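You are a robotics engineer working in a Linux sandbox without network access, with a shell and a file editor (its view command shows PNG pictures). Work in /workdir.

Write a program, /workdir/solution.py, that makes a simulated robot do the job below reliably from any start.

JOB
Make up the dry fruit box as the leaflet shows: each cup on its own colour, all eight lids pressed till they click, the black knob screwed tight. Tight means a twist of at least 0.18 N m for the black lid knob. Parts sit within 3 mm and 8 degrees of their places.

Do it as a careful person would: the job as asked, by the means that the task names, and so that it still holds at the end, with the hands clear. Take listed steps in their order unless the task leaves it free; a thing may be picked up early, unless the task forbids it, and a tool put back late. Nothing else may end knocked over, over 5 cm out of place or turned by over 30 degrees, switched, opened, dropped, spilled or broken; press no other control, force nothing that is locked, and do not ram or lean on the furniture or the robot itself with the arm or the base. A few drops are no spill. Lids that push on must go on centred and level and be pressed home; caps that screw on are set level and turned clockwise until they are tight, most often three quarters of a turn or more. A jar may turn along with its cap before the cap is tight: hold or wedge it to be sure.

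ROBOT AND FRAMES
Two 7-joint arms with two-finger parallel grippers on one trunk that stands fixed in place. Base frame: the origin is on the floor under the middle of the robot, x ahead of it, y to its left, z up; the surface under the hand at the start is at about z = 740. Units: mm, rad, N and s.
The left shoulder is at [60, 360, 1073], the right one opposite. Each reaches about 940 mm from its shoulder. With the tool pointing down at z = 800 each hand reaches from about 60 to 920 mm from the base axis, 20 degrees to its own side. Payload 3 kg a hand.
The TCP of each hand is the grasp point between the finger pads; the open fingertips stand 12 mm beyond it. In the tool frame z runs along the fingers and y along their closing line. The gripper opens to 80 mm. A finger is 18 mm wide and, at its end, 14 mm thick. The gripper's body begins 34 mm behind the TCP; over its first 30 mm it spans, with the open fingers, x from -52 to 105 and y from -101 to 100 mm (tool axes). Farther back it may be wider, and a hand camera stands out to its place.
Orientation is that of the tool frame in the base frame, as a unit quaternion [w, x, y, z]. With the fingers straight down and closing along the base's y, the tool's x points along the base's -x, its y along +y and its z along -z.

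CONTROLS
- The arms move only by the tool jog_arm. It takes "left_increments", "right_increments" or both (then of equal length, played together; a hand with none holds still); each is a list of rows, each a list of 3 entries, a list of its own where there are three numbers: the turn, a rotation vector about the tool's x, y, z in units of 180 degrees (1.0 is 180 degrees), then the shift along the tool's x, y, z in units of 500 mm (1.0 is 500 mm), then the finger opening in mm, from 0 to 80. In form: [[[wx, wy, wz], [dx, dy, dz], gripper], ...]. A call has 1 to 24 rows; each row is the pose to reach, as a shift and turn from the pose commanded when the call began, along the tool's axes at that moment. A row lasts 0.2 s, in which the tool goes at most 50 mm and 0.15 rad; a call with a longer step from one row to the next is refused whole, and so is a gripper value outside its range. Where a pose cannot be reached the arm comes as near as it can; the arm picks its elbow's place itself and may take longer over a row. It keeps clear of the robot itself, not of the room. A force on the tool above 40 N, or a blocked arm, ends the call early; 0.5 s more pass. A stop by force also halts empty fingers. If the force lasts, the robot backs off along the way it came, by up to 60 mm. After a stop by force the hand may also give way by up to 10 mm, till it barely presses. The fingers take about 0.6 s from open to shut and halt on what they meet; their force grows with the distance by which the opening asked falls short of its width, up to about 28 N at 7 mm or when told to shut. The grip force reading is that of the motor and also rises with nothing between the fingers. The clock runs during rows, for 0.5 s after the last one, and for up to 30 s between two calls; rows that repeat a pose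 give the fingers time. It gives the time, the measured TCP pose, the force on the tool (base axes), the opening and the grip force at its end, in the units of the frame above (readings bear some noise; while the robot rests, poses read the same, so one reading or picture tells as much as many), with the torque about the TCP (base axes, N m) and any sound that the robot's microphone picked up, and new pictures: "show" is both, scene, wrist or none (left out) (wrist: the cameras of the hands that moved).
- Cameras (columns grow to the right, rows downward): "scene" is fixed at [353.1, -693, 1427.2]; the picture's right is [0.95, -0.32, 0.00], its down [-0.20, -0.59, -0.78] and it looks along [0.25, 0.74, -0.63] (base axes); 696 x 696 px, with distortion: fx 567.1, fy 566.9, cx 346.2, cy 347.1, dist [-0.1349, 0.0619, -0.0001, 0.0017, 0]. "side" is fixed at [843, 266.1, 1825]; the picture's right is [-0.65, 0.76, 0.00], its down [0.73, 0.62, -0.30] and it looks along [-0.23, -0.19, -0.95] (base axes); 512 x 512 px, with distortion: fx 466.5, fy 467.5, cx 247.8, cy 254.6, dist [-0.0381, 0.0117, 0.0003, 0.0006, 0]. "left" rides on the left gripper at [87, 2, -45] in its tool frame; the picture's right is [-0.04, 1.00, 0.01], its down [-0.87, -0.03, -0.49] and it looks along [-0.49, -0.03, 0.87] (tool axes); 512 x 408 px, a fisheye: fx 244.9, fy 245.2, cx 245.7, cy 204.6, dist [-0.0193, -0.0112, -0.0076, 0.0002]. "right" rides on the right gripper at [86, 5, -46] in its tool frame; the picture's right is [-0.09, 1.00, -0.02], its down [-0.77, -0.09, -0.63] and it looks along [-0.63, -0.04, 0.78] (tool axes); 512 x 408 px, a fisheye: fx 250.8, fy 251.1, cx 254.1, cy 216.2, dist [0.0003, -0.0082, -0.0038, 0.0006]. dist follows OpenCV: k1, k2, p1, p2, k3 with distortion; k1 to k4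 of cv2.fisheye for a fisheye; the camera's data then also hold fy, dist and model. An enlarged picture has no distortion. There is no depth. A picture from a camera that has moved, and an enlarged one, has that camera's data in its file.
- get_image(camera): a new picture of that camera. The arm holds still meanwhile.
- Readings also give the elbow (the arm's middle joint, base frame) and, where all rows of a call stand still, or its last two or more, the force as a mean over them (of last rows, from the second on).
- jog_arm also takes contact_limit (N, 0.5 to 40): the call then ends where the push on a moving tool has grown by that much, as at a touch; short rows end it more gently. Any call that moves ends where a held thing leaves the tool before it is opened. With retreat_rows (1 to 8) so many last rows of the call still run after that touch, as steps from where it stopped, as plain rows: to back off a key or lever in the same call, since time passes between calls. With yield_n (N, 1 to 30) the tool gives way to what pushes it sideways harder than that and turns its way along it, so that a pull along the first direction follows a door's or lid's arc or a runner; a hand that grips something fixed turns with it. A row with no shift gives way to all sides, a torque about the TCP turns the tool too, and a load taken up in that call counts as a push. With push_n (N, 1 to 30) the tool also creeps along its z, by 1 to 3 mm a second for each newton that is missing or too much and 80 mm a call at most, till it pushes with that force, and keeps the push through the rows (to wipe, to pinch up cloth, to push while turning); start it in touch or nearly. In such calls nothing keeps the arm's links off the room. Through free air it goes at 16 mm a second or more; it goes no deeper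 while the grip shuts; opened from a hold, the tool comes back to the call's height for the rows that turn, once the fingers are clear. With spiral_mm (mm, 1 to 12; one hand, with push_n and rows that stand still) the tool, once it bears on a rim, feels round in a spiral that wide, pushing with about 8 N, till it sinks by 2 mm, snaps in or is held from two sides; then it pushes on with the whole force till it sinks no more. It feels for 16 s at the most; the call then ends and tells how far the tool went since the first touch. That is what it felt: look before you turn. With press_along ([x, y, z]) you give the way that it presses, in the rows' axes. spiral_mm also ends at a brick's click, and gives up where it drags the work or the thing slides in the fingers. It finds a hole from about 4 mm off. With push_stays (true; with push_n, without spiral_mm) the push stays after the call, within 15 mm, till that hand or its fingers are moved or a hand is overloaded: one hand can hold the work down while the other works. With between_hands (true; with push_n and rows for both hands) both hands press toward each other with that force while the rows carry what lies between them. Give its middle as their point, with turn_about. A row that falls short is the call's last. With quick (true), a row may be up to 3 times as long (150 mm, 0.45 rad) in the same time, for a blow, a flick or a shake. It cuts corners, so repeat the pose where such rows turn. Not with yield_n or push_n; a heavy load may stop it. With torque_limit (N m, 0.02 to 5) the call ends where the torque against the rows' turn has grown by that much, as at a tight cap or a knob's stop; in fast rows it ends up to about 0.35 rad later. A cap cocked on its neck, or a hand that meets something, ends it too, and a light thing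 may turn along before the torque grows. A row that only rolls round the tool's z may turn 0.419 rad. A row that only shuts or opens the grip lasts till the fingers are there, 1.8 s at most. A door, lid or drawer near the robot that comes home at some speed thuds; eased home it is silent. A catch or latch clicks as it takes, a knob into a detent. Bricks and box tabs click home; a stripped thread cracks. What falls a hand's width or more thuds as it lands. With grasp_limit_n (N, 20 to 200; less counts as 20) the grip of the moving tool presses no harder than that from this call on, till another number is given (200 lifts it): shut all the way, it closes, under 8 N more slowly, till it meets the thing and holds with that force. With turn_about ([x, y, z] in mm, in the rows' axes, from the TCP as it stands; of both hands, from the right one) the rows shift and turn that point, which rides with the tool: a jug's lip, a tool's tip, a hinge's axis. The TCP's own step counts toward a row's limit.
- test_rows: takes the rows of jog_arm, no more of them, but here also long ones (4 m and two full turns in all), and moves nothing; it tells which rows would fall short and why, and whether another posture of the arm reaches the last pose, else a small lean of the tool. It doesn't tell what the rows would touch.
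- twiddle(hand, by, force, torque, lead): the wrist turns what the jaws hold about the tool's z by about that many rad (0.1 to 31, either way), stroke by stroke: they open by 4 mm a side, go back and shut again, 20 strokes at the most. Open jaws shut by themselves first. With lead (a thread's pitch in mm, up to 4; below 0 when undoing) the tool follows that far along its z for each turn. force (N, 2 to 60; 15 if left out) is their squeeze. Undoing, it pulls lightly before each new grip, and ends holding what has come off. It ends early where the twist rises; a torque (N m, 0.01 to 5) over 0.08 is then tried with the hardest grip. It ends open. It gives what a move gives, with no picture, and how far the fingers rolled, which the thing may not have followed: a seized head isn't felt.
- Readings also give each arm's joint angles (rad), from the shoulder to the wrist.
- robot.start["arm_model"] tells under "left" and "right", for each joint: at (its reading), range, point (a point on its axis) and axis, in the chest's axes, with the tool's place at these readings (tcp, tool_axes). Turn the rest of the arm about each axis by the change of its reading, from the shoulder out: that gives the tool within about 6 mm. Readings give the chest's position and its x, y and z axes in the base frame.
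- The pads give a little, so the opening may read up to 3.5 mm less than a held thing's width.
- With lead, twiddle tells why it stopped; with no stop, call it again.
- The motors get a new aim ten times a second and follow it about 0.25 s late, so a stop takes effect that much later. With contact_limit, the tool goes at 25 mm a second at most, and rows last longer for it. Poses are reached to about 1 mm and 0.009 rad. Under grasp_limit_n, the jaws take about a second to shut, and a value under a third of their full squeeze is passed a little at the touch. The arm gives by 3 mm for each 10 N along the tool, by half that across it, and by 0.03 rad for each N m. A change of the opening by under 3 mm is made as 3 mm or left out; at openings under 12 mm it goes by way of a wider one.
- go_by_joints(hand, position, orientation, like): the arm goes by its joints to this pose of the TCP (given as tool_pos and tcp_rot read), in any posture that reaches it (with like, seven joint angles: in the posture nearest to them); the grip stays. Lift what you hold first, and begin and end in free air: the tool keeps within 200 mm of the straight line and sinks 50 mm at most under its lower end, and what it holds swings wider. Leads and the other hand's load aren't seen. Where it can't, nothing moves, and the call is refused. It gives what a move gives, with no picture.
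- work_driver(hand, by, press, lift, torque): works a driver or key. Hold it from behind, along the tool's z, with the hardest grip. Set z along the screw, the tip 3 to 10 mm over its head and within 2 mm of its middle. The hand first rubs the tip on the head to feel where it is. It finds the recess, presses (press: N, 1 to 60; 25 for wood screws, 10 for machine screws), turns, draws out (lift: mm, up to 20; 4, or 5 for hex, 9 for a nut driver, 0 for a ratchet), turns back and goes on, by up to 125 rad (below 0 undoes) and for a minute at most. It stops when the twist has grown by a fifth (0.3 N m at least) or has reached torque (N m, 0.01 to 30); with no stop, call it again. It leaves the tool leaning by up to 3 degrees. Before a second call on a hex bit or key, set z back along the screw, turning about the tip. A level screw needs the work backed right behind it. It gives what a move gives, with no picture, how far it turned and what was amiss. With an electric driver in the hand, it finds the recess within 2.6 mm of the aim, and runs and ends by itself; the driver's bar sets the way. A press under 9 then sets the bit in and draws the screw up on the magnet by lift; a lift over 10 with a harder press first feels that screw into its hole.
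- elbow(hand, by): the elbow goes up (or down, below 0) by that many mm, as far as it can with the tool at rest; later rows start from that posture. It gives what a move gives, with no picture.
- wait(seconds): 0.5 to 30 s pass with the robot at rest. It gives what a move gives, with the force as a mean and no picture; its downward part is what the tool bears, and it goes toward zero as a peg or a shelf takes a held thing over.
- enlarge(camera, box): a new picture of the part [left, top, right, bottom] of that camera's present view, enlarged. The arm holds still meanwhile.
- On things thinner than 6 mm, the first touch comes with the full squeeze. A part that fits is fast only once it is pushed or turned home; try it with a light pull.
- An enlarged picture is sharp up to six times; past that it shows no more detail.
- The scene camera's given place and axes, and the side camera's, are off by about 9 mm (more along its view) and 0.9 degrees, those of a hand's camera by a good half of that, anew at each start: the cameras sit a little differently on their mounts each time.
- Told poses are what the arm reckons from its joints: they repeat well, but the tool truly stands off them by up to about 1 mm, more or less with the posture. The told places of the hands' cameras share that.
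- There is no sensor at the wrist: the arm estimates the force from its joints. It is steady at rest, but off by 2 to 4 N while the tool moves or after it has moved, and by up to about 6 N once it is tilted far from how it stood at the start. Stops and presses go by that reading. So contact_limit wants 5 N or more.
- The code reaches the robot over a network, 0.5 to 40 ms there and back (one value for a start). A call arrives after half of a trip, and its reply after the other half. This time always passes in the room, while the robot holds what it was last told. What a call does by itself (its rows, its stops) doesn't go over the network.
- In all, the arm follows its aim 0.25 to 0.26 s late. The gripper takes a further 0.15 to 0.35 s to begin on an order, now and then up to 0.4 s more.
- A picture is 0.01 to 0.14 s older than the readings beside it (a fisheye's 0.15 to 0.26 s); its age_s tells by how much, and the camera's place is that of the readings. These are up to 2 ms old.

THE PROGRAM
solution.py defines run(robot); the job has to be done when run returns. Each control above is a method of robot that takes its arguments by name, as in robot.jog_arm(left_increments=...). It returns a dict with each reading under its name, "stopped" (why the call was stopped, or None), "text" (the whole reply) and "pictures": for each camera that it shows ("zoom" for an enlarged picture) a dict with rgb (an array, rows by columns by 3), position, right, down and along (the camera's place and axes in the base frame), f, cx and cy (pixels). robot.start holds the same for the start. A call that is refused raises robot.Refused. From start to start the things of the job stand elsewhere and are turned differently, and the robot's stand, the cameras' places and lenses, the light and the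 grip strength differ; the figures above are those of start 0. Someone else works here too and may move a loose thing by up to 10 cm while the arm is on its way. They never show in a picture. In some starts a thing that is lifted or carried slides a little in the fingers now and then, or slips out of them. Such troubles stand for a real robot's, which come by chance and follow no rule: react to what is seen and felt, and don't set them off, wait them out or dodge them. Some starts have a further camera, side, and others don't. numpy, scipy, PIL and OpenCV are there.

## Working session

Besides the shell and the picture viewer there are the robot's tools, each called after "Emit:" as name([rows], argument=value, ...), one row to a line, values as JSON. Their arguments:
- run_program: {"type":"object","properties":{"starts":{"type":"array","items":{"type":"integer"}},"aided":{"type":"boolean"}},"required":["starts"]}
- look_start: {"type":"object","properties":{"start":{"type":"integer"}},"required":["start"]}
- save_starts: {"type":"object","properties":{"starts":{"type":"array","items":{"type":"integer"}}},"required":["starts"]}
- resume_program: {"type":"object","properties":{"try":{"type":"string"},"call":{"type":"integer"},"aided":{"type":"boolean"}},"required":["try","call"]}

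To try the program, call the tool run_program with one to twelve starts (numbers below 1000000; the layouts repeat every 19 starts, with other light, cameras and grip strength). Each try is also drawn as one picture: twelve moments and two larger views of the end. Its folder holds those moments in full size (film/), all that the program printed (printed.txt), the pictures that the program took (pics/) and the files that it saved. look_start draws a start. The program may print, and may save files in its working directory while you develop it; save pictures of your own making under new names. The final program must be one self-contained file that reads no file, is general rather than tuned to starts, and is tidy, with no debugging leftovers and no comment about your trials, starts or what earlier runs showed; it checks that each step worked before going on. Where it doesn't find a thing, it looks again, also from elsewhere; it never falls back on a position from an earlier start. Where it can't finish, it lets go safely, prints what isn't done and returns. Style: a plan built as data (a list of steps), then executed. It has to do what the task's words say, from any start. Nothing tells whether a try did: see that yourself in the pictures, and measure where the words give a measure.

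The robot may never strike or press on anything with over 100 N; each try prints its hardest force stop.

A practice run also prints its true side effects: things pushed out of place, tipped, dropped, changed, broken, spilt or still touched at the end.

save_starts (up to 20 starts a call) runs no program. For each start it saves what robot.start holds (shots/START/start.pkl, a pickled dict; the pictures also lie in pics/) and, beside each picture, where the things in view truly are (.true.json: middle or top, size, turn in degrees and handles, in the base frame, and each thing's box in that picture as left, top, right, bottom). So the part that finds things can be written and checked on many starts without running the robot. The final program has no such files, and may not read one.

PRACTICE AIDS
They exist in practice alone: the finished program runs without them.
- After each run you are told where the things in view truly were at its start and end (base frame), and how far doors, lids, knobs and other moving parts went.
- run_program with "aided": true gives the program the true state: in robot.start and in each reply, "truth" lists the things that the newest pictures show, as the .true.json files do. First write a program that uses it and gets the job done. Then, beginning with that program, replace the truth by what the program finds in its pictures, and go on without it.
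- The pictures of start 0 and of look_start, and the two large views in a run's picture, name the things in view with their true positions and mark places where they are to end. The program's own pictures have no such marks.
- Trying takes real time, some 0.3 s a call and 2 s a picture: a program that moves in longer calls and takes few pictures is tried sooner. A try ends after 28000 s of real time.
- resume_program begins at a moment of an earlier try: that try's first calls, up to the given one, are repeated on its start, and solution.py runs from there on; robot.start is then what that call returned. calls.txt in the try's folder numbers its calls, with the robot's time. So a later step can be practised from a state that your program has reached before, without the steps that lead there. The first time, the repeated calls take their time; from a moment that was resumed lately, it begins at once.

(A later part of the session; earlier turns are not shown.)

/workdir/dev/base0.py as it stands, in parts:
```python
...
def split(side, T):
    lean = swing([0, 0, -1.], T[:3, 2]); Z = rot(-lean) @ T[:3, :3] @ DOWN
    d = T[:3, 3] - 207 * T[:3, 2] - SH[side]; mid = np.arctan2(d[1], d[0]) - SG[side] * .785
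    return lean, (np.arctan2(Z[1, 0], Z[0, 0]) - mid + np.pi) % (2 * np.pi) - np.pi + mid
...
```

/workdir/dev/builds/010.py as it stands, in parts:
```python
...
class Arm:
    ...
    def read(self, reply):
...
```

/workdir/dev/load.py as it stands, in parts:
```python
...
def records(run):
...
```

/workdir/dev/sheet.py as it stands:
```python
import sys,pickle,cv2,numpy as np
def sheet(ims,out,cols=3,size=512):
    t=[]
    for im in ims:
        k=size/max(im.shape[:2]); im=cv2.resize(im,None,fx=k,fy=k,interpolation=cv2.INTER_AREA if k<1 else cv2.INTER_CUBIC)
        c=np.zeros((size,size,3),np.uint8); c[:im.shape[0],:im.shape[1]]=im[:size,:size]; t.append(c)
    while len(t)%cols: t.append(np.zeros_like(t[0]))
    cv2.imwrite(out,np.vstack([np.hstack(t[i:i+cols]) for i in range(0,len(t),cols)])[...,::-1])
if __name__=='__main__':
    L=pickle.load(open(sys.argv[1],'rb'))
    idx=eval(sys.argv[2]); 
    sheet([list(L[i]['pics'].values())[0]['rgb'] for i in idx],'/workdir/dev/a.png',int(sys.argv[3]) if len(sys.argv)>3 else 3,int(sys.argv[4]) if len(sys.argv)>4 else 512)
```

```bash
cd /workdir; for r in 010_start4 010_start20 010_start3; do echo == $r; grep -E "^(TROUBLE|Trace|cpu)|thud|crack" runs/$r/printed.txt | cut -c1-200; done;  grep . runs/010_start4/printed.txt | sed -n '/^STEP knob/,$p' | grep -v enlarge | cut -c1-520;  grep . runs/010_start20/printed.txt | sed -n '/^STEP knob/,$p' | grep -E "lead|lower|PLACED" | cut -c1-520; grep . runs/010_start3/printed.txt | sed -n '/^STEP knob/,$p' | grep -E "^[a-zA-Z]|lead| ex " | cut -c1-420 | head -40
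```

```text
== 010_start4
TROUBLE blue cup it is no longer where it was
TROUBLE lid of the orange cup it is no longer where it was
cpu 47
== 010_start20
TROUBLE knob the fingers met something on their way down
cpu 39
== 010_start3
TROUBLE blue cup it did not come up with the hand
cpu 76
STEP knob
route left 0.0 final gaps 265.1 28.1 0 0 0
  #364 617.6 l [433.5, -298.4, 832.4] F [-2.4, 2.1, 0.2] Tz 0.12 w 80.1 0.1  
    ex knob  [ 436.3 -297.3  751.9] 0 0.98 [52. 52. 52.] True True True
route left 0.0 final gaps 264.5 28.1 0 0 0
  #366 619.5 l [436.2, -297.5, 837.1] F [-2.1, 0.1, -1.3] Tz 0.1 w 80.1 0.1  
    ex knob  [ 435.7 -297.5  751. ] 0 0.96 [54. 55. 54.] True True True
  #368 621.5 l [435.2, -297.6, 797.1] F [-1.4, 0.0, 0.4] Tz 0.13 w 48.0 0.0  
  #369 623.1 l [435.4, -297.9, 774.7] F [-1.1, 0.4, 0.8] Tz 0.01 w 48.0 0.0 {'contact_limit': 7} 
  #370 625.2 l [435.5, -297.9, 774.7] F [-1.0, 0.4, 1.0] Tz 0.01 w 30.3 37.6  
grip -1.6 [-0.2 -0.4  0.5]
  #371 626.6 l [435.6, -297.3, 797.9] F [-1.0, 1.8, 0.6] Tz -0.12 w 30.3 37.5  
  #372 630.9 l [650.5, 63.9, 884.2] F [-0.9, -0.1, 1.4] Tz -0.01 w 30.3 37.8  
in hand [ 0.6 -0.7  0.9] 0.95 [-0.3  0.4 -0. ] 0.93 foot [-0.7 -0.2 22.9]
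  #374 get_image
track box [-0.1 -0.3  1.1] 0.0 0.99
sight collar [-0.2 -0.1 -1. ] 0.91
  #376 632.7 l [652.5, 62.2, 864.4] F [-3.0, -0.2, 2.0] Tz 0.22 w 30.3 37.4  
  #377 633.7 l [651.7, 62.8, 861.4] F [-1.3, 0.2, 2.0] Tz 0.2 w 30.3 37.4 {'contact_limit': 8} 
lower [-0.   0.2  8.9]
  #378 635.6 l [651.7, 62.9, 853.1] F [-1.5, 2.5, 2.1] Tz 0.14 w 30.3 37.8 {'contact_limit': 6} ['touch@7']
lower [-0.1  0.3  0.6]
  #379 637.2 l [651.7, 62.9, 853.1] F [-1.5, 2.5, 2.5] Tz 0.13 w 30.3 37.8 {'contact_limit': 9} ['touch@5']
lower [-0.1  0.3  0.6]
  #380 705.0 l [649.7, 63.1, 851.5] F [-1.5, 1.2, 1.0] Tz 0.1 w 47.4 0.0 {'hand': 'left', 'by': 25, 'force': 20, 'torque': 0.24, 'lead': 2} ['fingers rolled: 20.071', 'strokes: 7']
  #381 753.9 l [648.6, 63.4, 850.6] F [-0.4, -1.0, 1.7] Tz 0.19 w 47.7 0.2 {'hand': 'left', 'by': 25, 'force': 20, 'torque': 0.24, 'lead': 2} ['fingers rolled: 8.116', 'strokes: 5', 'stopped: the twist at the wrist rose to the torque asked for']
  #382 755.7 l [648.5, 63.4, 850.6] F [-0.2, -0.8, 1.9] Tz 0.2 w 39.6 0.1  
  #383 757.0 l [648.2, 63.1, 912.8] F [-1.3, -0.2, 1.2] Tz 0.15 w 39.6 0.1  
  #384 758.2 l [648.9, 62.8, 912.9] F [-1.2, -0.4, 0.6] Tz 0.11 w 79.8 0.0  
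PLACED knob [-4.6  0.5 -4.8] 0.95
  #386 762.8 l [328.0, 538.7, 1100.1] F [-1.8, 1.3, 0.5] Tz 0.16 w 79.8 0.0  
cpu 47
lower [ 0.3 -0.2  7.5]
lower [-0.3  0.5  1. ]
lower [-0.3  0.5  1. ]
  #371 654.6 r [656.3, 121.1, 842.8] F [-0.1, 1.3, -0.4] Tz 0.08 w 47.9 0.1 {'hand': 'right', 'by': 25, 'force': 20, 'torque': 0.24, 'lead': 2} ['fingers rolled: 16.406', 'strokes: 6']
  #372 715.6 r [656.7, 120.1, 839.5] F [0.4, 1.5, 0.0] Tz -0.09 w 47.9 0.1 {'hand': 'right', 'by': 25, 'force': 20, 'torque': 0.24, 'lead': 2} ['fingers rolled: 12.252', 'strokes: 6', 'stopped: the twist at the wrist rose to the torque asked for']
PLACED knob [-1.7 -0.3 -4.4] 0.81
STEP knob
route right 12.8 [ 500. -124.  763.] gaps 29.5 94.9 -1.5707963267948966 0 0
    ex knob  [ 719.8 -402.6  749.6] 90 0.99 [25. 23. 25.] True True True
grip -1.7 [ 0.   0.6 -0.3]
in hand [-0.6  0.5  0.5] 0.86 [-0.   0.3 -0. ] 0.86 foot [22.1  0.2  2.3]
lower [0.3 1.  6.4]
lower [-0.4 -0.8 -0.7]
route left 8.8 [444.  -4. 745.] gaps 93.1 39.4 1.13 0 0
    ex knob  [ 496.5 -129.1  761.5] 89 0.98 [30. 25. 27.] True True True
grip -1.7 [-0.9 -0.1  0.2]
in hand [-0.2 -0.9 -0.3] 0.88 [ 5.9 16.  12. ] 0.95 foot [-19.   -0.3  11.5]
lower [0.2 0.2 6.1]
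lower [-0.4 -0.7  4.7]
lower [-0.4  0.7  4.4]
route right 0.1 final gaps 47.2 31.2 0 0 0
    ex knob  [446.2  -1.4 743.7] 0 1.0 [29. 30. 33.] True True True
grip -1.7 [ 0.4 -0.2  1.2]
in hand [-1.  -0.1  1. ] 1.0 [ 0.   0.1 -0. ] 1.0 foot [ 1.3  0.2 24.7]
track box [-0.3  0.1  0.9] 0.0 0.96
sight collar [ 0.3  0.6 -1. ] 0.91
lower [-0.7  0.7  7.8]
lower [ 0.7 -0.4 -0.8]
lower [ 0.7 -0.4 -0.8]
  #435 843.1 r [574.7, 119.7, 849.9] F [-0.2, -0.5, 0.9] Tz 0.05 w 52.0 0.1 {'hand': 'right', 'by': 25, 'force': 20, 'torque': 0.24, 'lead': 2} ['fingers rolled: 17.104', 'strokes: 6']
  #436 879.8 r [574.7, 119.6, 849.5] F [-0.8, -1.0, 0.0] Tz 0.1 w 52.0 0.1 {'hand': 'right', 'by': 25, 'force': 20, 'torque': 0.24, 'lead': 2} ['fingers rolled: 3.648', 'strokes: 4', 'stopped: the twist at the wrist rose to the torque asked for']
PLACED knob [-0.9  0.5 -4.9] 0.93
cpu 76
```

```bash
cd /workdir; cat > solution.py <<'EOF'
import numpy as np
def run(robot):
    h='left'
    def jog(rows,**k):
        r=robot.jog_arm(left_increments=[[[0,0,a/np.pi],[0,0,z/500],g] for a,z,g in rows],**k)
        ex=[l[:110] for l in r['text'].split('\n') if not l.startswith(('left_','right_','chest','t:'))]
        print(round(r['t'],1),'q7',r['left_joint angles'][6],r['left_tool_pos'],'F',r['left_wrist_force'],'Tz',r['left_torque'][2],'w',r['left_gripper_width'],k or '',ex or '')
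        return r
    def roll(a,g,step=.4,**k):
        n=int(np.ceil(abs(a)/step)); return jog([(a*i/n,0,g) for i in range(1,n+1)]+[(a,0,g)]*2,**k)
    r=jog([(0,0,0)]*3)
    for i in range(45):
        if r['left_joint angles'][6]<-2.7:
            jog([(0,0,46)]*3); roll(-4,46); jog([(0,0,0)]*5)
        r=roll(.6,0,.1,push_n=5,torque_limit=.15)
        if r['stopped'] and i>3: break
    robot.get_image(camera='scene')
    for i in range(22):
        if r['left_joint angles'][6]<-3.3:
            jog([(0,0,46)]*3); roll(-3,46); jog([(0,0,0)]*5)
        r=roll(.04,0)
    print('\n'*3000)
EOF
```

```text
(no output)
```

Emit:
resume_program(try="010_start4", call=379)

```text
start 4: the program ran to its end; ended at 672 s after 29 calls; force stops 0; side effects: df knob is still touched; picture: runs/011_start4/film.png
truly, at the start (base frame, mm): red cashew cup middle [548.0, -335.0, 766.0], turned 160.0 degrees; blue almond cup middle [726.0, 205.0, 766.0], turned 25.0 degrees; yellow raisin cup middle [464.0, 68.0, 766.0], turned 103.0 degrees; purple pistachio cup middle [528.0, -70.0, 766.0], turned 148.0 degrees; orange cardamom cup middle [568.0, -282.0, 766.0], turned 145.0 degrees; green melon seed cup middle [554.0, 274.0, 766.0], turned -150.0 degrees; white date cup middle [496.0, -190.0, 766.0], turned 114.0 degrees; brass knob collar middle [432.0, -129.0, 755.0], turned 79.0 degrees; small clear cup lid middle [679.0, -146.0, 761.0], turned 165.0 degrees; small clear cup lid middle [656.0, 200.0, 761.0], turned 124.0 degrees; small clear cup lid middle [519.0, 470.0, 761.0], turned -88.0 degrees; small clear cup lid middle [556.0, 365.0, 761.0], turned -115.0 degrees; small clear cup lid middle [571.0, -167.0, 761.0], turned 19.0 degrees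; small clear cup lid middle [713.0, -311.0, 761.0], turned -153.0 degrees; small clear cup lid middle [543.0, 148.0, 761.0], turned -2.0 degrees; large window lid middle [698.0, 349.0, 765.0], turned 95.0 degrees
truly, at the end (base frame, mm): red cashew cup middle [651.0, 63.0, 769.0], turned 130.0 degrees; blue almond cup middle [709.0, 55.0, 769.0], turned 106.0 degrees; yellow raisin cup middle [674.0, 10.0, 769.0], turned 44.0 degrees; purple pistachio cup middle [617.0, 16.0, 769.0], turned 169.0 degrees; orange cardamom cup middle [594.0, 70.0, 769.0], turned 128.0 degrees; green melon seed cup middle [629.0, 115.0, 769.0], turned 145.0 degrees; white date cup middle [686.0, 108.0, 769.0], turned 2.0 degrees; brass knob collar middle [651.0, 62.0, 816.0], turned 84.0 degrees; small clear cup lid middle [674.0, 10.0, 791.0], turned 135.0 degrees; small clear cup lid middle [709.0, 55.0, 791.0], turned -166.0 degrees; small clear cup lid middle [629.0, 115.0, 791.0], turned -128.0 degrees; small clear cup lid middle [594.0, 70.0, 791.0], turned -142.0 degrees; small clear cup lid middle [617.0, 16.0, 791.0], turned 46.0 degrees; small clear cup lid middle [686.0, 108.0, 791.0], turned -125.0 degrees; small clear cup lid middle [651.0, 63.0, 791.0], turned 22.0 degrees; large window lid middle [651.0, 63.0, 814.0], turned 90.0 degrees
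```

```bash
cd /workdir; grep . runs/011_start4/printed.txt | cut -c1-260 | head -14; cd dev; python3 -c "
from load import *
r=records('010_start4')
for n in (379,380,381): print(r[n][2]['left_joint angles'][6], r[n][2]['left_tcp_rot'], [k for k in r[n][2] if not k.startswith(('left','right'))], r[n][2]['stopped'])"
```

```text
638.3 q7 0.848 [651.8, 62.9, 853.1] F [-1.7, 2.4, 2.2] Tz 0.14 w 30.3  ["left joints allow a turn about the tool's z of: [4.712, -2.094]"]
640.9 q7 0.291 [651.6, 62.2, 853.0] F [-2.5, 3.2, 4.0] Tz 0.12 w 30.3 {'push_n': 5, 'torque_limit': 0.15} ["left joints allow a turn about the tool's z of: [4.014, -2.618]"]
643.4 q7 -0.271 [651.2, 61.8, 852.9] F [-4.3, 0.8, 4.8] Tz -0.01 w 30.3 {'push_n': 5, 'torque_limit': 0.15} ["left joints allow a turn about the tool's z of: [3.491, -3.316]"]
644.5 q7 -0.38 [651.0, 61.6, 852.9] F [-1.1, 2.0, 2.3] Tz 0.0 w 30.3 {'push_n': 5, 'torque_limit': 0.15} ["left joints allow a turn about the tool's z of: [3.316, -3.316]", 'stopped in row 3 (left hand): the torque grew by the amount asked; the commanded pose 
645.4 q7 -0.457 [650.9, 61.6, 852.9] F [-2.2, 0.9, 1.7] Tz 0.03 w 30.3 {'push_n': 5, 'torque_limit': 0.15} ["left joints allow a turn about the tool's z of: [3.316, -3.491]", 'stopped in row 3 (left hand): the torque grew by the amount asked; the commanded pos
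646.8 q7 -0.668 [650.6, 61.6, 852.9] F [-2.2, 2.0, 0.5] Tz 0.06 w 30.3 {'push_n': 5, 'torque_limit': 0.15} ["left joints allow a turn about the tool's z of: [3.142, -3.665]", 'stopped in row 3 (left hand): the torque grew by the amount asked; the commanded pos
648.0 q7 -0.705 [650.6, 61.6, 852.9] F [-1.3, 3.9, 1.1] Tz 0.15 w 30.3  ["left joints allow a turn about the tool's z of: [2.967, -3.665]"]
649.1 q7 -0.74 [650.6, 61.6, 852.9] F [-1.7, 1.1, 0.5] Tz 0.16 w 30.3  ["left joints allow a turn about the tool's z of: [2.967, -3.84]"]
650.2 q7 -0.784 [650.5, 61.6, 852.8] F [-1.7, 0.7, 1.0] Tz 0.19 w 30.3  ["left joints allow a turn about the tool's z of: [2.967, -3.84]"]
651.4 q7 -0.819 [650.5, 61.6, 852.8] F [-1.7, 1.7, 0.6] Tz 0.05 w 30.3  ["left joints allow a turn about the tool's z of: [2.967, -3.84]"]
652.5 q7 -0.859 [650.3, 61.8, 852.8] F [-2.5, 1.7, 0.1] Tz 0.14 w 30.3  ["left joints allow a turn about the tool's z of: [2.793, -3.84]"]
653.7 q7 -0.894 [650.3, 61.8, 852.8] F [-4.0, 2.8, 1.7] Tz 0.12 w 30.3  ["left joints allow a turn about the tool's z of: [2.793, -4.014]"]
654.8 q7 -0.932 [650.2, 61.8, 852.8] F [-2.7, 4.1, 2.1] Tz 0.04 w 30.3  ["left joints allow a turn about the tool's z of: [2.793, -4.014]"]
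656.0 q7 -0.97 [650.2, 61.8, 852.8] F [-3.2, 3.0, 1.9] Tz 0.01 w 30.3  ["left joints allow a turn about the tool's z of: [2.793, -4.014]"]
0.85 [0.0, -0.004, 1.0, -0.003] ['stopped', 'text', 't', 'chest position', 'chest axes', 'stopped in row 5 (left hand)', 'truth', 'pictures'] stopped in row 5 (left hand): the force on the tool changed by as much as was asked; the commanded pose now lies on the row's line, as far along as the tool got
-3.451 [0.004, 0.82, -0.573, 0.0] ['stopped', 'text', 't', 'chest position', 'chest axes', 'fingers rolled', 'strokes', 'truth', 'pictures'] None
-1.569 [0.0, 0.908, 0.418, -0.007] ['stopped', 'text', 't', 'chest position', 'chest axes', 'fingers rolled', 'strokes', 'truth', 'pictures'] the twist at the wrist rose to the torque asked for
```

```bash
cd /workdir; cat > solution.py <<'EOF'
import numpy as np
def run(robot):
    def show(r,k=''):
        ex=[l[:90] for l in r['text'].split('\n') if not l.startswith(('left','right','chest','t:'))]
        print(round(r['t'],1),'q7',r['left_joint angles'][6],r['left_tool_pos'],'F',r['left_wrist_force'],'Tz',r['left_torque'][2],'w',r['left_gripper_width'],ex or '')
        return r
    def jog(rows,**k):
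        return show(robot.jog_arm(left_increments=[[[0,0,a/np.pi],[0,0,z/500],g] for a,z,g in rows],**k),k)
    def roll(a,g,step=.4,**k):
        n=int(np.ceil(abs(a)/step)); return jog([(a*i/n,0,g) for i in range(1,n+1)]+[(a,0,g)]*2,**k)
    def yaw():
        T=robot.get_image(camera='left')['truth']; print('   ',[(t['name'][:8],t['yaw'],t['centre']) for t in T if 'large' in t['name'] or 'red' in t['name'] or 'knob' in t['name']])
    yaw()
    for i in range(4):
        r=show(robot.twiddle(hand='left',by=25,force=20,torque=.24,lead=1.5)); yaw()
        if r['stopped']: break
    roll(r['left_joint angles'][6]-1,46); r=jog([(0,0,0)]*5)
    for i in range(30):
        r=roll(.04,0)
        if i%6==5: yaw()
    print('\n'*3000)
EOF
```

```text
(no output)
```

Emit:
resume_program(try="010_start4", call=379, aided=true)

```text
start 4: the program ran to its end; ended at 793 s after 42 calls; force stops 0; side effects: df knob is still touched; picture: runs/012_start4/film.png
truly, at the start (base frame, mm): red cashew cup middle [548.0, -335.0, 766.0], turned 160.0 degrees; blue almond cup middle [726.0, 205.0, 766.0], turned 25.0 degrees; yellow raisin cup middle [464.0, 68.0, 766.0], turned 103.0 degrees; purple pistachio cup middle [528.0, -70.0, 766.0], turned 148.0 degrees; orange cardamom cup middle [568.0, -282.0, 766.0], turned 145.0 degrees; green melon seed cup middle [554.0, 274.0, 766.0], turned -150.0 degrees; white date cup middle [496.0, -190.0, 766.0], turned 114.0 degrees; brass knob collar middle [432.0, -129.0, 755.0], turned 79.0 degrees; small clear cup lid middle [679.0, -146.0, 761.0], turned 165.0 degrees; small clear cup lid middle [656.0, 200.0, 761.0], turned 124.0 degrees; small clear cup lid middle [519.0, 470.0, 761.0], turned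 -88.0 degrees; small clear cup lid middle [556.0, 365.0, 761.0], turned -115.0 degrees; small clear cup lid middle [571.0, -167.0, 761.0], turned 19.0 degrees; small clear cup lid middle [713.0, -311.0, 761.0], turned -153.0 degrees; small clear cup lid middle [543.0, 148.0, 761.0], turned -2.0 degrees; large window lid middle [698.0, 349.0, 765.0], turned 95.0 degrees
truly, at the end (base frame, mm): red cashew cup middle [649.0, 63.0, 769.0], turned 70.0 degrees; blue almond cup middle [672.0, 10.0, 769.0], turned 47.0 degrees; yellow raisin cup middle [614.0, 17.0, 769.0], turned -16.0 degrees; purple pistachio cup middle [591.0, 70.0, 769.0], turned 109.0 degrees; orange cardamom cup middle [626.0, 116.0, 769.0], turned 69.0 degrees; green melon seed cup middle [683.0, 109.0, 769.0], turned 86.0 degrees; white date cup middle [706.0, 56.0, 769.0], turned -57.0 degrees; brass knob collar middle [648.0, 63.0, 816.0], turned 24.0 degrees; small clear cup lid middle [614.0, 17.0, 791.0], turned 76.0 degrees; small clear cup lid middle [672.0, 10.0, 791.0], turned 135.0 degrees; small clear cup lid middle [683.0, 109.0, 791.0], turned 173.0 degrees; small clear cup lid middle [626.0, 116.0, 791.0], turned 158.0 degrees; small clear cup lid middle [591.0, 70.0, 791.0], turned -13.0 degrees; small clear cup lid middle [706.0, 56.0, 791.0], turned 176.0 degrees; small clear cup lid middle [649.0, 63.0, 791.0], turned -37.0 degrees; large window lid middle [649.0, 63.0, 814.0], turned 30.0 degrees
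```

```bash
cd /workdir; grep . runs/012_start4/printed.txt | cut -c1-200
```

```text
    [('red cash', 130.0, [651.0, 63.0, 769.0]), ('brass kn', 84.0, [651.0, 63.0, 816.0]), ('large wi', 90.0, [651.0, 63.0, 814.0])]
705.3 q7 -3.444 [650.1, 63.0, 851.3] F [-3.2, 2.7, 2.3] Tz 0.13 w 47.4 ['fingers rolled: 20.071', 'strokes: 7']
    [('red cash', 130.0, [650.0, 63.0, 769.0]), ('brass kn', 84.0, [650.0, 63.0, 816.0]), ('large wi', 90.0, [650.0, 63.0, 814.0])]
754.7 q7 -1.696 [648.7, 62.6, 851.2] F [-0.8, 0.2, 0.3] Tz 0.23 w 47.7 ['fingers rolled: 8.255', 'strokes: 5', 'stopped: the twist at the wrist rose to the torque asked for']
    [('red cash', 116.0, [649.0, 62.0, 769.0]), ('brass kn', 70.0, [649.0, 62.0, 816.0]), ('large wi', 76.0, [649.0, 62.0, 814.0])]
757.0 q7 0.735 [648.7, 62.9, 851.6] F [-0.3, -1.0, 0.7] Tz 0.11 w 47.7 
758.8 q7 0.735 [648.7, 63.0, 851.5] F [-0.4, -0.5, 0.9] Tz 0.12 w 30.3 
759.9 q7 0.71 [649.1, 63.0, 851.5] F [0.5, 0.9, 0.9] Tz 0.4 w 30.3 
761.1 q7 0.67 [649.1, 62.6, 851.5] F [-0.9, -1.1, 1.0] Tz 0.45 w 30.3 
762.2 q7 0.639 [649.1, 62.6, 851.5] F [-0.9, 0.8, 0.0] Tz 0.61 w 30.3 
763.4 q7 0.599 [649.4, 62.5, 851.6] F [-0.4, 1.6, -0.1] Tz 0.45 w 30.3 
764.5 q7 0.559 [648.8, 62.6, 851.4] F [-2.6, 2.1, -0.1] Tz 0.46 w 30.3 
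765.7 q7 0.527 [649.3, 62.5, 851.4] F [-0.6, 1.7, 1.3] Tz 0.27 w 30.3 
    [('red cash', 107.0, [650.0, 62.0, 769.0]), ('brass kn', 61.0, [649.0, 62.0, 816.0]), ('large wi', 67.0, [649.0, 62.0, 814.0])]
766.9 q7 0.489 [649.1, 62.0, 851.4] F [2.6, -0.1, 1.3] Tz 0.5 w 30.3 
768.0 q7 0.452 [648.4, 62.2, 851.5] F [-1.3, -0.1, 1.0] Tz 0.45 w 30.3 
769.1 q7 0.415 [648.7, 62.6, 851.5] F [-1.5, -0.3, 1.1] Tz 0.44 w 30.3 
770.3 q7 0.384 [648.9, 62.9, 851.6] F [-1.7, 0.0, -0.9] Tz 0.25 w 30.3 
771.4 q7 0.346 [648.8, 62.2, 851.4] F [0.4, 1.2, -1.2] Tz 0.26 w 30.3 
772.6 q7 0.314 [649.0, 62.0, 851.4] F [0.6, 3.1, -0.7] Tz 0.39 w 30.3 
    [('red cash', 96.0, [649.0, 62.0, 769.0]), ('brass kn', 50.0, [649.0, 62.0, 816.0]), ('large wi', 56.0, [649.0, 62.0, 814.0])]
773.8 q7 0.272 [648.6, 62.7, 851.4] F [-1.3, 1.6, 0.3] Tz 0.44 w 30.3 
774.9 q7 0.237 [648.8, 62.6, 851.4] F [-0.5, 0.7, 1.9] Tz 0.25 w 30.3 
776.1 q7 0.201 [649.0, 62.3, 851.3] F [-1.0, 0.0, 0.2] Tz 0.47 w 30.3 
777.2 q7 0.166 [648.9, 62.1, 851.3] F [-1.5, 1.2, -0.3] Tz 0.48 w 30.3 
778.4 q7 0.129 [648.4, 62.9, 851.4] F [-0.5, 2.3, 1.1] Tz 0.28 w 30.3 
779.5 q7 0.098 [648.5, 62.8, 851.4] F [-1.8, 0.5, 1.1] Tz 0.26 w 30.3 
    [('red cash', 85.0, [649.0, 63.0, 769.0]), ('brass kn', 39.0, [648.0, 63.0, 816.0]), ('large wi', 45.0, [649.0, 63.0, 814.0])]
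780.7 q7 0.063 [648.8, 62.9, 851.4] F [1.5, 0.7, 1.1] Tz 0.46 w 30.3 
781.8 q7 0.023 [648.8, 62.5, 851.4] F [-1.4, 0.4, -0.6] Tz 0.44 w 30.3 
783.0 q7 -0.01 [648.9, 62.4, 851.4] F [-0.5, 2.3, 0.1] Tz 0.52 w 30.3 
784.1 q7 -0.049 [648.9, 62.4, 851.4] F [-3.0, 0.9, -0.1] Tz 0.46 w 30.3 
785.2 q7 -0.084 [649.1, 62.2, 851.3] F [-3.5, 0.1, 1.1] Tz 0.46 w 30.0 
786.4 q7 -0.124 [648.6, 62.4, 851.3] F [-2.7, 0.7, 1.8] Tz 0.21 w 30.3 
    [('red cash', 79.0, [649.0, 63.0, 769.0]), ('brass kn', 33.0, [648.0, 63.0, 816.0]), ('large wi', 39.0, [649.0, 63.0, 814.0])]
787.6 q7 -0.154 [648.7, 62.3, 851.3] F [-0.8, -0.2, 0.8] Tz 0.48 w 30.3 
788.7 q7 -0.192 [648.7, 62.3, 851.3] F [-1.2, 0.3, 0.9] Tz 0.34 w 30.3 
789.9 q7 -0.229 [648.7, 62.5, 851.3] F [-2.9, 0.9, 0.2] Tz 0.34 w 30.3 
791.0 q7 -0.265 [648.8, 62.6, 851.3] F [-2.8, 0.3, -0.3] Tz 0.66 w 30.3 
792.2 q7 -0.297 [648.8, 62.5, 851.2] F [-1.0, 0.4, 1.1] Tz 0.51 w 30.3 
793.3 q7 -0.335 [648.7, 62.5, 851.2] F [-2.4, -0.1, 0.4] Tz 0.36 w 30.3 
    [('red cash', 70.0, [649.0, 63.0, 769.0]), ('brass kn', 24.0, [648.0, 63.0, 816.0]), ('large wi', 30.0, [649.0, 63.0, 814.0])]
```

```bash
cd /workdir; python3 - <<'EOF'
s=open('solution.py').read()
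i=s.index('    yaw()\n    for')
s=s[:i]+'''    r=show(robot.twiddle(hand='left',by=25,force=20,torque=.24,lead=1.25)); yaw()
    r=show(robot.twiddle(hand='left',by=25,force=20,torque=.07,lead=1.25)); yaw()
    roll(r['left_joint angles'][6]-1.6,46); r=jog([(0,0,0)]*5)
    for i in range(60):
        r=roll(.08,0,push_n=8)
        if r['left_torque'][2]>.5: break
    yaw()
    for p in (8,14,20,28):
        for i in range(4): r=roll(.05,0,.015,push_n=p)
        yaw()
    print('\\n'*3000)
'''
open('solution.py','w').write(s)
EOF
```

```text
(no output)
```

Emit:
resume_program(try="010_start4", call=379, aided=true)

```text
start 4: the program ran to its end; ended at 809 s after 33 calls; force stops 0; side effects: df knob is still touched; picture: runs/013_start4/film.png
truly, at the start (base frame, mm): red cashew cup middle [548.0, -335.0, 766.0], turned 160.0 degrees; blue almond cup middle [726.0, 205.0, 766.0], turned 25.0 degrees; yellow raisin cup middle [464.0, 68.0, 766.0], turned 103.0 degrees; purple pistachio cup middle [528.0, -70.0, 766.0], turned 148.0 degrees; orange cardamom cup middle [568.0, -282.0, 766.0], turned 145.0 degrees; green melon seed cup middle [554.0, 274.0, 766.0], turned -150.0 degrees; white date cup middle [496.0, -190.0, 766.0], turned 114.0 degrees; brass knob collar middle [432.0, -129.0, 755.0], turned 79.0 degrees; small clear cup lid middle [679.0, -146.0, 761.0], turned 165.0 degrees; small clear cup lid middle [656.0, 200.0, 761.0], turned 124.0 degrees; small clear cup lid middle [519.0, 470.0, 761.0], turned -88.0 degrees; small clear cup lid middle [556.0, 365.0, 761.0], turned -115.0 degrees; small clear cup lid middle [571.0, -167.0, 761.0], turned 19.0 degrees; small clear cup lid middle [713.0, -311.0, 761.0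], turned -153.0 degrees; small clear cup lid middle [543.0, 148.0, 761.0], turned -2.0 degrees; large window lid middle [698.0, 349.0, 765.0], turned 95.0 degrees
truly, at the end (base frame, mm): red cashew cup middle [651.0, 62.0, 769.0], turned 126.0 degrees; blue almond cup middle [708.0, 51.0, 769.0], turned 103.0 degrees; yellow raisin cup middle [670.0, 8.0, 769.0], turned 40.0 degrees; purple pistachio cup middle [614.0, 18.0, 769.0], turned 165.0 degrees; orange cardamom cup middle [594.0, 73.0, 769.0], turned 125.0 degrees; green melon seed cup middle [633.0, 116.0, 769.0], turned 142.0 degrees; white date cup middle [689.0, 105.0, 769.0], turned -1.0 degrees; brass knob collar middle [651.0, 62.0, 816.0], turned 73.0 degrees; small clear cup lid middle [670.0, 8.0, 791.0], turned 132.0 degrees; small clear cup lid middle [708.0, 51.0, 791.0], turned -169.0 degrees; small clear cup lid middle [633.0, 116.0, 791.0], turned -131.0 degrees; small clear cup lid middle [594.0, 73.0, 791.0], turned -146.0 degrees; small clear cup lid middle [614.0, 18.0, 791.0], turned 42.0 degrees; small clear cup lid middle [689.0, 105.0, 791.0], turned -128.0 degrees; small clear cup lid middle [651.0, 62.0, 791.0], turned 19.0 degrees; large window lid middle [651.0, 62.0, 814.0], turned 79.0 degrees
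```

```bash
cd /workdir; grep . runs/013_start4/printed.txt | awk '/red|rolled|heard|stopped/{print "\n" substr($0,1,230); next}{printf "(%s Fz%s T%s) ",$3,$10,$12}'
```

```text
705.0 q7 -3.447 [649.7, 63.6, 851.1] F [-1.7, 0.7, 1.4] Tz 0.14 w 47.4 ['fingers rolled: 20.071', 'strokes: 7']

    [('red cash', 130.0, [650.0, 63.0, 769.0]), ('brass kn', 84.0, [650.0, 63.0, 816.0]), ('large wi', 90.0, [650.0, 63.0, 814.0])]

769.2 q7 -1.424 [649.0, 63.1, 850.5] F [-0.9, -0.6, 0.2] Tz 0.03 w 47.7 ['fingers rolled: 8.168', 'strokes: 7', 'stopped: the twist at the wrist rose to the torque asked for']

    [('red cash', 130.0, [649.0, 63.0, 769.0]), ('brass kn', 84.0, [649.0, 63.0, 816.0]), ('large wi', 90.0, [649.0, 63.0, 814.0])]
(1.309 Fz1.2] T0.13) (1.309 Fz1.2] T0.11) (1.243 Fz8.2] T0.22) (1.176 Fz6.8] T0.47) (1.101 Fz7.9] T0.4) (1.031 Fz7.2] T0.36) (0.962 Fz7.3] T0.39) (0.89 Fz6.3] T0.53) 
    [('red cash', 129.0, [650.0, 63.0, 769.0]), ('brass kn', 83.0, [650.0, 63.0, 816.0]), ('large wi', 89.0, [650.0, 63.0, 814.0])]
(0.846 Fz7.5] T0.52) (0.803 Fz7.8] T0.54) (0.757 Fz9.0] T0.59) (0.71 Fz8.4] T0.47) 
    [('red cash', 127.0, [651.0, 63.0, 769.0]), ('brass kn', 78.0, [651.0, 62.0, 816.0]), ('large wi', 84.0, [651.0, 63.0, 814.0])]
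(0.672 Fz12.4] T0.58) (0.625 Fz13.4] T0.76) (0.579 Fz12.9] T0.57) (0.534 Fz11.6] T0.62) 
    [('red cash', 127.0, [651.0, 63.0, 769.0]), ('brass kn', 76.0, [651.0, 62.0, 816.0]), ('large wi', 82.0, [651.0, 63.0, 814.0])]
(0.485 Fz19.1] T0.55) (0.436 Fz20.2] T0.34) (0.396 Fz19.4] T0.53) (0.356 Fz19.2] T0.61) 
    [('red cash', 126.0, [651.0, 62.0, 769.0]), ('brass kn', 75.0, [651.0, 62.0, 816.0]), ('large wi', 81.0, [651.0, 62.0, 814.0])]
(0.304 Fz28.9] T0.52) (0.262 Fz27.7] T0.53) (0.216 Fz27.5] T0.55) (0.168 Fz28.3] T0.47) 
    [('red cash', 126.0, [651.0, 62.0, 769.0]), ('brass kn', 73.0, [651.0, 62.0, 816.0]), ('large wi', 79.0, [651.0, 62.0, 814.0])]
```

```bash
cd /workdir; cat > dev/tab.py <<'EOF'
import sys,re,glob
for run in sys.argv[1:]:
  for d in sorted(glob.glob(f'/workdir/runs/{run}*')):
    print('==',d.split('/')[-1]); row=''
    for l in open(d+'/printed.txt'):
        l=re.sub(r'\s+',' ',l).replace('[ ','[').replace(' ]',']').strip()
        if l.startswith('STEP'): print(row); row=l[5:].replace('lid of the ','L-').replace(' cup','')[:8].ljust(8)
        elif l.startswith('route'): w=l.split(); row+=f' |{w[1][0]}{w[2]}'+('' if 'final' in l else 'R')+' g'+w[-4]
        elif l.startswith('in hand'): m=re.match(r'in hand \[\S+ \S+ (\S+)\] (\S+)',l); row+=f' h{m[1]}/{m[2]}'
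        elif l.startswith('track box'): row+=' b'+l.split()[-1]
        elif l.startswith('sight'): row+=' s'+l.split(' ',2)[2]
        elif l.startswith('lower'): row+=' '+l.split()[-1][:-1]
        elif l.startswith('pressed'): row+=' p'+l.split()[-1][:-1]
        elif l.startswith('PLACED'): row+=' P'+l[l.index('['):]
        elif l.startswith('TROUBLE'): row+=' !'+l[-22:]
    print(row)
EOF
python3 dev/tab.py 010; for r in 010_start4 010_start20 010_start3; do grep -B1 "^grip" runs/$r/printed.txt | grep -m1 '#' | awk '{print $NF}'; done
```

```text
== 010_start20

red      |l0.1 g37.9 h-0.7/0.93 b0.96 16. 8.5 1. P[-0.2 -0.3 1.1] 0.87
L-red    |l0.1 g10.2 h0.1/0.93 b0.95 s[-0.8 -0.6 1.3] 0.86 12.7 0.9 p-1.8 P[0.2 -0.1 -0.2] 0.99
blue     |l1.7 g6.9 h-0.5/0.85 b0.92 15.9 -0.2 P[-1.2 0.1 0.3] 0.85
yellow   |l2.2 g3.4 h-0.3/0.82 b0.93 16. 7.6 7.6 P[1.7 -0.3 0.6] 0.83
L-blue   |l0.0 g10.2 h0.1/0.89 b0.98 s[-1.3 0.6 0.7] 0.85 12. 0.7 p-1.2 P[1. 0.2 0.1] 0.95
L-yellow |l0.0 g5.5 h-0.5/0.88 b0.88 s[-0.9 0.3 1.1] 0.75 11.4 0.6 p-2.5 P[1.3 0.4 0.1] 0.97
purple   |l2.8 g2.4 h-0.5/0.89 b0.95 16.3 1.9 1.8 P[0. -2.2 1.7] 0.68
orange   |r2.1 g3.4 h-1./0.93 b0.91 15.9 1.2 P[-0.8 -0.8 1.9] 0.77
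L-purple |l0.0 g5.5 h-0.3/0.88 b0.91 s[-1.1 -0.1 1.5] 0.55 11.3 0.9 p-1.8 P[1.1 -0.3 0.] 0.79
L-orange |l0.0 g4.8 h-0.2/0.93 b0.92 s[-0.8 0.2 1.4] 0.45 11.6 2.4 2.1 p-0.9 P[-0.5 0.2 1.] 0.74
white    |l4.3 g2.4 h-1.6/0.89 b0.9 16. 0.4 P[0.4 0.7 1.] 0.71
green    |l6.0 g-1.8 h-0.4/0.85 b0.92 15.8 8. 1.9 P[0.3 -2.7 -0.5] 0.54
L-white  |l0.0 g5.5 h-3.5/0.94 b0.91 s[-0. -1. 1.1] 0.74 12.5 0.8 p-5.2 P[-0.1 -0.4 -0.4] 0.86
L-green  |l0.0 g5.5 h-0.2/0.85 b0.94 s[-1. 0.6 1.8] 0.5 12.3 2.6 2.7 p0.5 P[-0.2 -0.3 1.3] 0.77
window l |l0.0 g32.8 h0.2/0.96 b0.7 12.4 2.3 2.2 p-0.4 P[0.4 -0.2 0.3] 0.93
collar   |l0.0 g8.8 |l0.0 g8.8 h0.8/0.79 b0.98 s[0.1 0.2 -1.4] 0.74 24.7 0.9 P[-0.3 -0.6 -0.1] 0.9
knob     |r0.1 g28.3 !hing on their way down |r0.1 g28.3 h0.8/0.92 b0.98 s[0.1 -0.2 -1.] 0.95 7.5 1. 1. P[-1.7 -0.3 -4.4] 0.81
== 010_start3

red      |r0.6 g40.8 h-0.9/0.92 b0.96 16.2 8.2 0.9 P[0.3 0. 1.4] 0.88
L-red    |r0.2 g11.2 h-0./0.88 b0.92 s[-0.4 0.3 1.2] 0.86 11.6 1. p-2.3 P[0.2 -0.2 0.1] 0.97
blue     |l1.4 g5.7 ! come up with the hand |l1.3 g5.7 h-6.1/0.97 b0.95 16.2 7.8 0.4 P[0. -0.6 0.8] 0.83
yellow   |l1.7 g3.5 h-0.6/0.77 b0.89 16. 8. -0.1 P[0.7 0.4 0.2] 0.77
L-blue   |l0.1 g11.2 h-0./0.82 b0.97 s[-0.3 -0.3 1.3] 0.84 11.9 0.5 p-2.7 P[-0. 0.2 -0.4] 0.96
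L-yellow |l0.2 g7.0 h-0.2/0.89 b0.93 s[-0.2 0.4 1.5] 0.86 12. 0.6 p-2.7 P[0. 0.7 -0.3] 0.94
purple   |r2.4 g1.6 h-0.6/0.95 b0.92 16.2 8.8 8.5 P[-0.3 0.1 1.1] 0.71
orange   |l1.6 g3.5 h-0.8/0.94 b0.9 16.4 9. 1.2 P[-0.4 0.1 1.4] 0.66
L-purple |r0.0 g7.0 h-1./0.82 b0.88 s[-0.6 -0.3 1.] 0.6 11.5 0.8 p-3.2 P[-0.2 0.7 -0.1] 0.88
L-orange |l0.0 g7.3 h-0.6/0.85 b0.91 s[-0.6 -0.1 1.7] 0.56 12.1 1. p-3.3 P[0. 0.9 0.] 0.79
white    |r2.4 g1.6 h-2.2/0.83 b0.85 15.6 0.1 P[2.4 -0.7 1.7] 0.79
green    |l4.8 g-0.9 h-2.1/0.87 b0.9 16. 9.6 1.6 P[0.7 -1.6 -0.2] 0.59
L-white  |r0.1 g5.5 h-1.4/0.87 b0.89 s[-0.5 0. 1.4] 0.78 11.6 0.5 p-2.4 P[0.1 0.3 0.3] 0.92
L-green  |r0.1 g4.2 h-1.2/0.86 b0.89 s[0.3 -0.4 0.] 0.65 12.1 2.1 1.9 p-1.8 P[-0.4 0. 1.1] 0.92
window l |l0.0 g36.2 h0.7/0.94 b0.73 11.5 2. 1.8 p-2.1 P[0.6 0. -0.2] 0.91
collar   |r0.5 g9.7 h0.9/0.81 b0.98 s[0.1 0.2 -1.3] 0.84 25.1 0.5 P[0.2 0.6 0.1] 0.84
knob     |r12.8R g94.9 h0.5/0.86 6.4 -0.7 |l8.8R g39.4 h-0.3/0.88 6.1 4.7 4.4 |r0.1 g31.2 h1./1.0 b0.96 s[0.3 0.6 -1.] 0.91 7.8 -0.8 -0.8 P[-0.9 0.5 -4.9] 0.93
== 010_start4

red      |r0.1 g37.7 h-0.6/0.92 b0.95 16.5 0.9 P[-0. -0. 1.2] 0.88
L-red    |l0.0 g10.1 h0.1/0.9 b0.91 s[-0.2 -0. 1.2] 0.85 11.7 0.9 p-2.4 P[-0.4 -0.4 -0.3] 0.97
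blue     |l0.2 g6.0 !no longer where it was |l0.2 g6.0 h-1.1/0.94 b0.95 15.7 6.9 0.1 P[-0.4 0.2 0.8] 0.89
yellow   |l2.2 g3.4 h-0.6/0.81 b0.91 16.1 -0.1 P[-0.4 0.9 0.4] 0.76
L-blue   |l0.1 g10.1 h-0.5/0.94 b0.97 s[-0.5 0.2 1.1] 0.85 12.2 0.8 p-2.8 P[-0.3 -0.3 -0.3] 0.93
L-yellow |r0.1 g5.4 h-0.6/0.91 b0.95 s[-0.8 0.5 1.] 0.78 11.7 0.3 p-1. P[0.8 0.8 0.1] 0.93
purple   |r2.8 g2.3 h-0.8/0.92 b0.95 15.6 7.6 1.1 P[0.2 -0.2 1.2] 0.69
orange   |r2.1 g3.4 h-1.1/0.91 b0.92 15.5 7.8 1.3 P[0.6 0.1 1.7] 0.7
L-purple |r0.0 g5.4 h-0.2/0.84 b0.91 s[-0.6 -0.2 1.1] 0.51 11.8 2. 1.8 p-0.2 P[-0.1 -0.2 0.8] 0.81
L-orange |l0.0 g8.1 !no longer where it was |l0.0 g8.1 h0.1/0.89 b0.9 s[-0.1 0.2 0.9] 0.54 12.6 1.9 1.7 p-1.5 P[0.4 0.7 0.6] 0.75
white    |l3.0 g2.3 h-2.6/0.78 b0.85 16.5 -0.9 P[0.4 1. 1.1] 0.71
green    |l6.1 g-1.8 h-0.6/0.86 b0.92 15.8 1.9 1.9 P[0.6 -2.6 -0.6] 0.57
L-white  |r0.1 g6.6 h-0.3/0.91 b0.88 s[0.2 -0.3 0.5] 0.77 12.1 0.8 p-2.4 P[-0.1 -0.1 0.] 0.88
L-green  |l0.0 g5.4 h0.1/0.83 b0.88 s[-0.4 0.5 1.4] 0.51 11.8 2. 1.8 p-1.2 P[-0.1 0.1 0.9] 0.77
window l |l0.0 g32.6 |l0.0 g32.6 h0.6/0.95 b0.72 11.5 1.9 1.8 p-2.5 P[0.8 -0.3 0.1] 0.91
collar   |l0.0 g8.7 h0.4/0.88 b0.97 s[0.1 0.1 -1.1] 0.83 24.9 0.7 P[-0.3 -0. -0.] 0.91
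knob     |l0.0 g28.1 |l0.0 g28.1 h0.9/0.95 b0.99 s[-0.2 -0.1 -1.] 0.91 8.9 0.6 0.6 P[-4.6 0.5 -4.8] 0.95
31.3
29.1
27.3
```

```bash
cd /workdir; ls dev; cat dev/build.sh; cat dev/a_geometry.py dev/b_arm.py dev/c_view.py
```

```text
a.png
b.png
base0.py
box0.pkl
build.sh
builds
ed.py
exp1.py
exp2.py
g1.py
g10.py
g11.py
g2.py
g3.py
g4.py
g5.py
g6.py
g7.py
g8.py
g9.py
load.py
rec.py
sheet.py
side0.png
side1.png
side2.png
survey.py
tab.py
vis0.py
#!/bin/sh
cd /workdir
if [ "$1" = final ]; then cat src/[a-z]_*.py | grep -v '#dev$' > solution.py; else cat src/[a-z]_*.py dev/rec.py > solution.py; fi
n=$(ls runs | tail -1 | cut -c1-3); cp solution.py dev/builds/$(printf %03d $(expr $n + 1)).py
python3 -m py_compile solution.py && wc -l solution.py; rm -rf __pycache__cat: dev/a_geometry.py: No such file or directory
cat: dev/b_arm.py: No such file or directory
cat: dev/c_view.py: No such file or directory
```

```bash
cd /workdir; cat dev/d_fit.py dev/e_parts.py
```

```text
cat: dev/d_fit.py: No such file or directory
cat: dev/e_parts.py: No such file or directory
```

```bash
cd /workdir; cat dev/f_bench.py dev/g_plan.py
```

```text
cat: dev/f_bench.py: No such file or directory
cat: dev/g_plan.py: No such file or directory
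```

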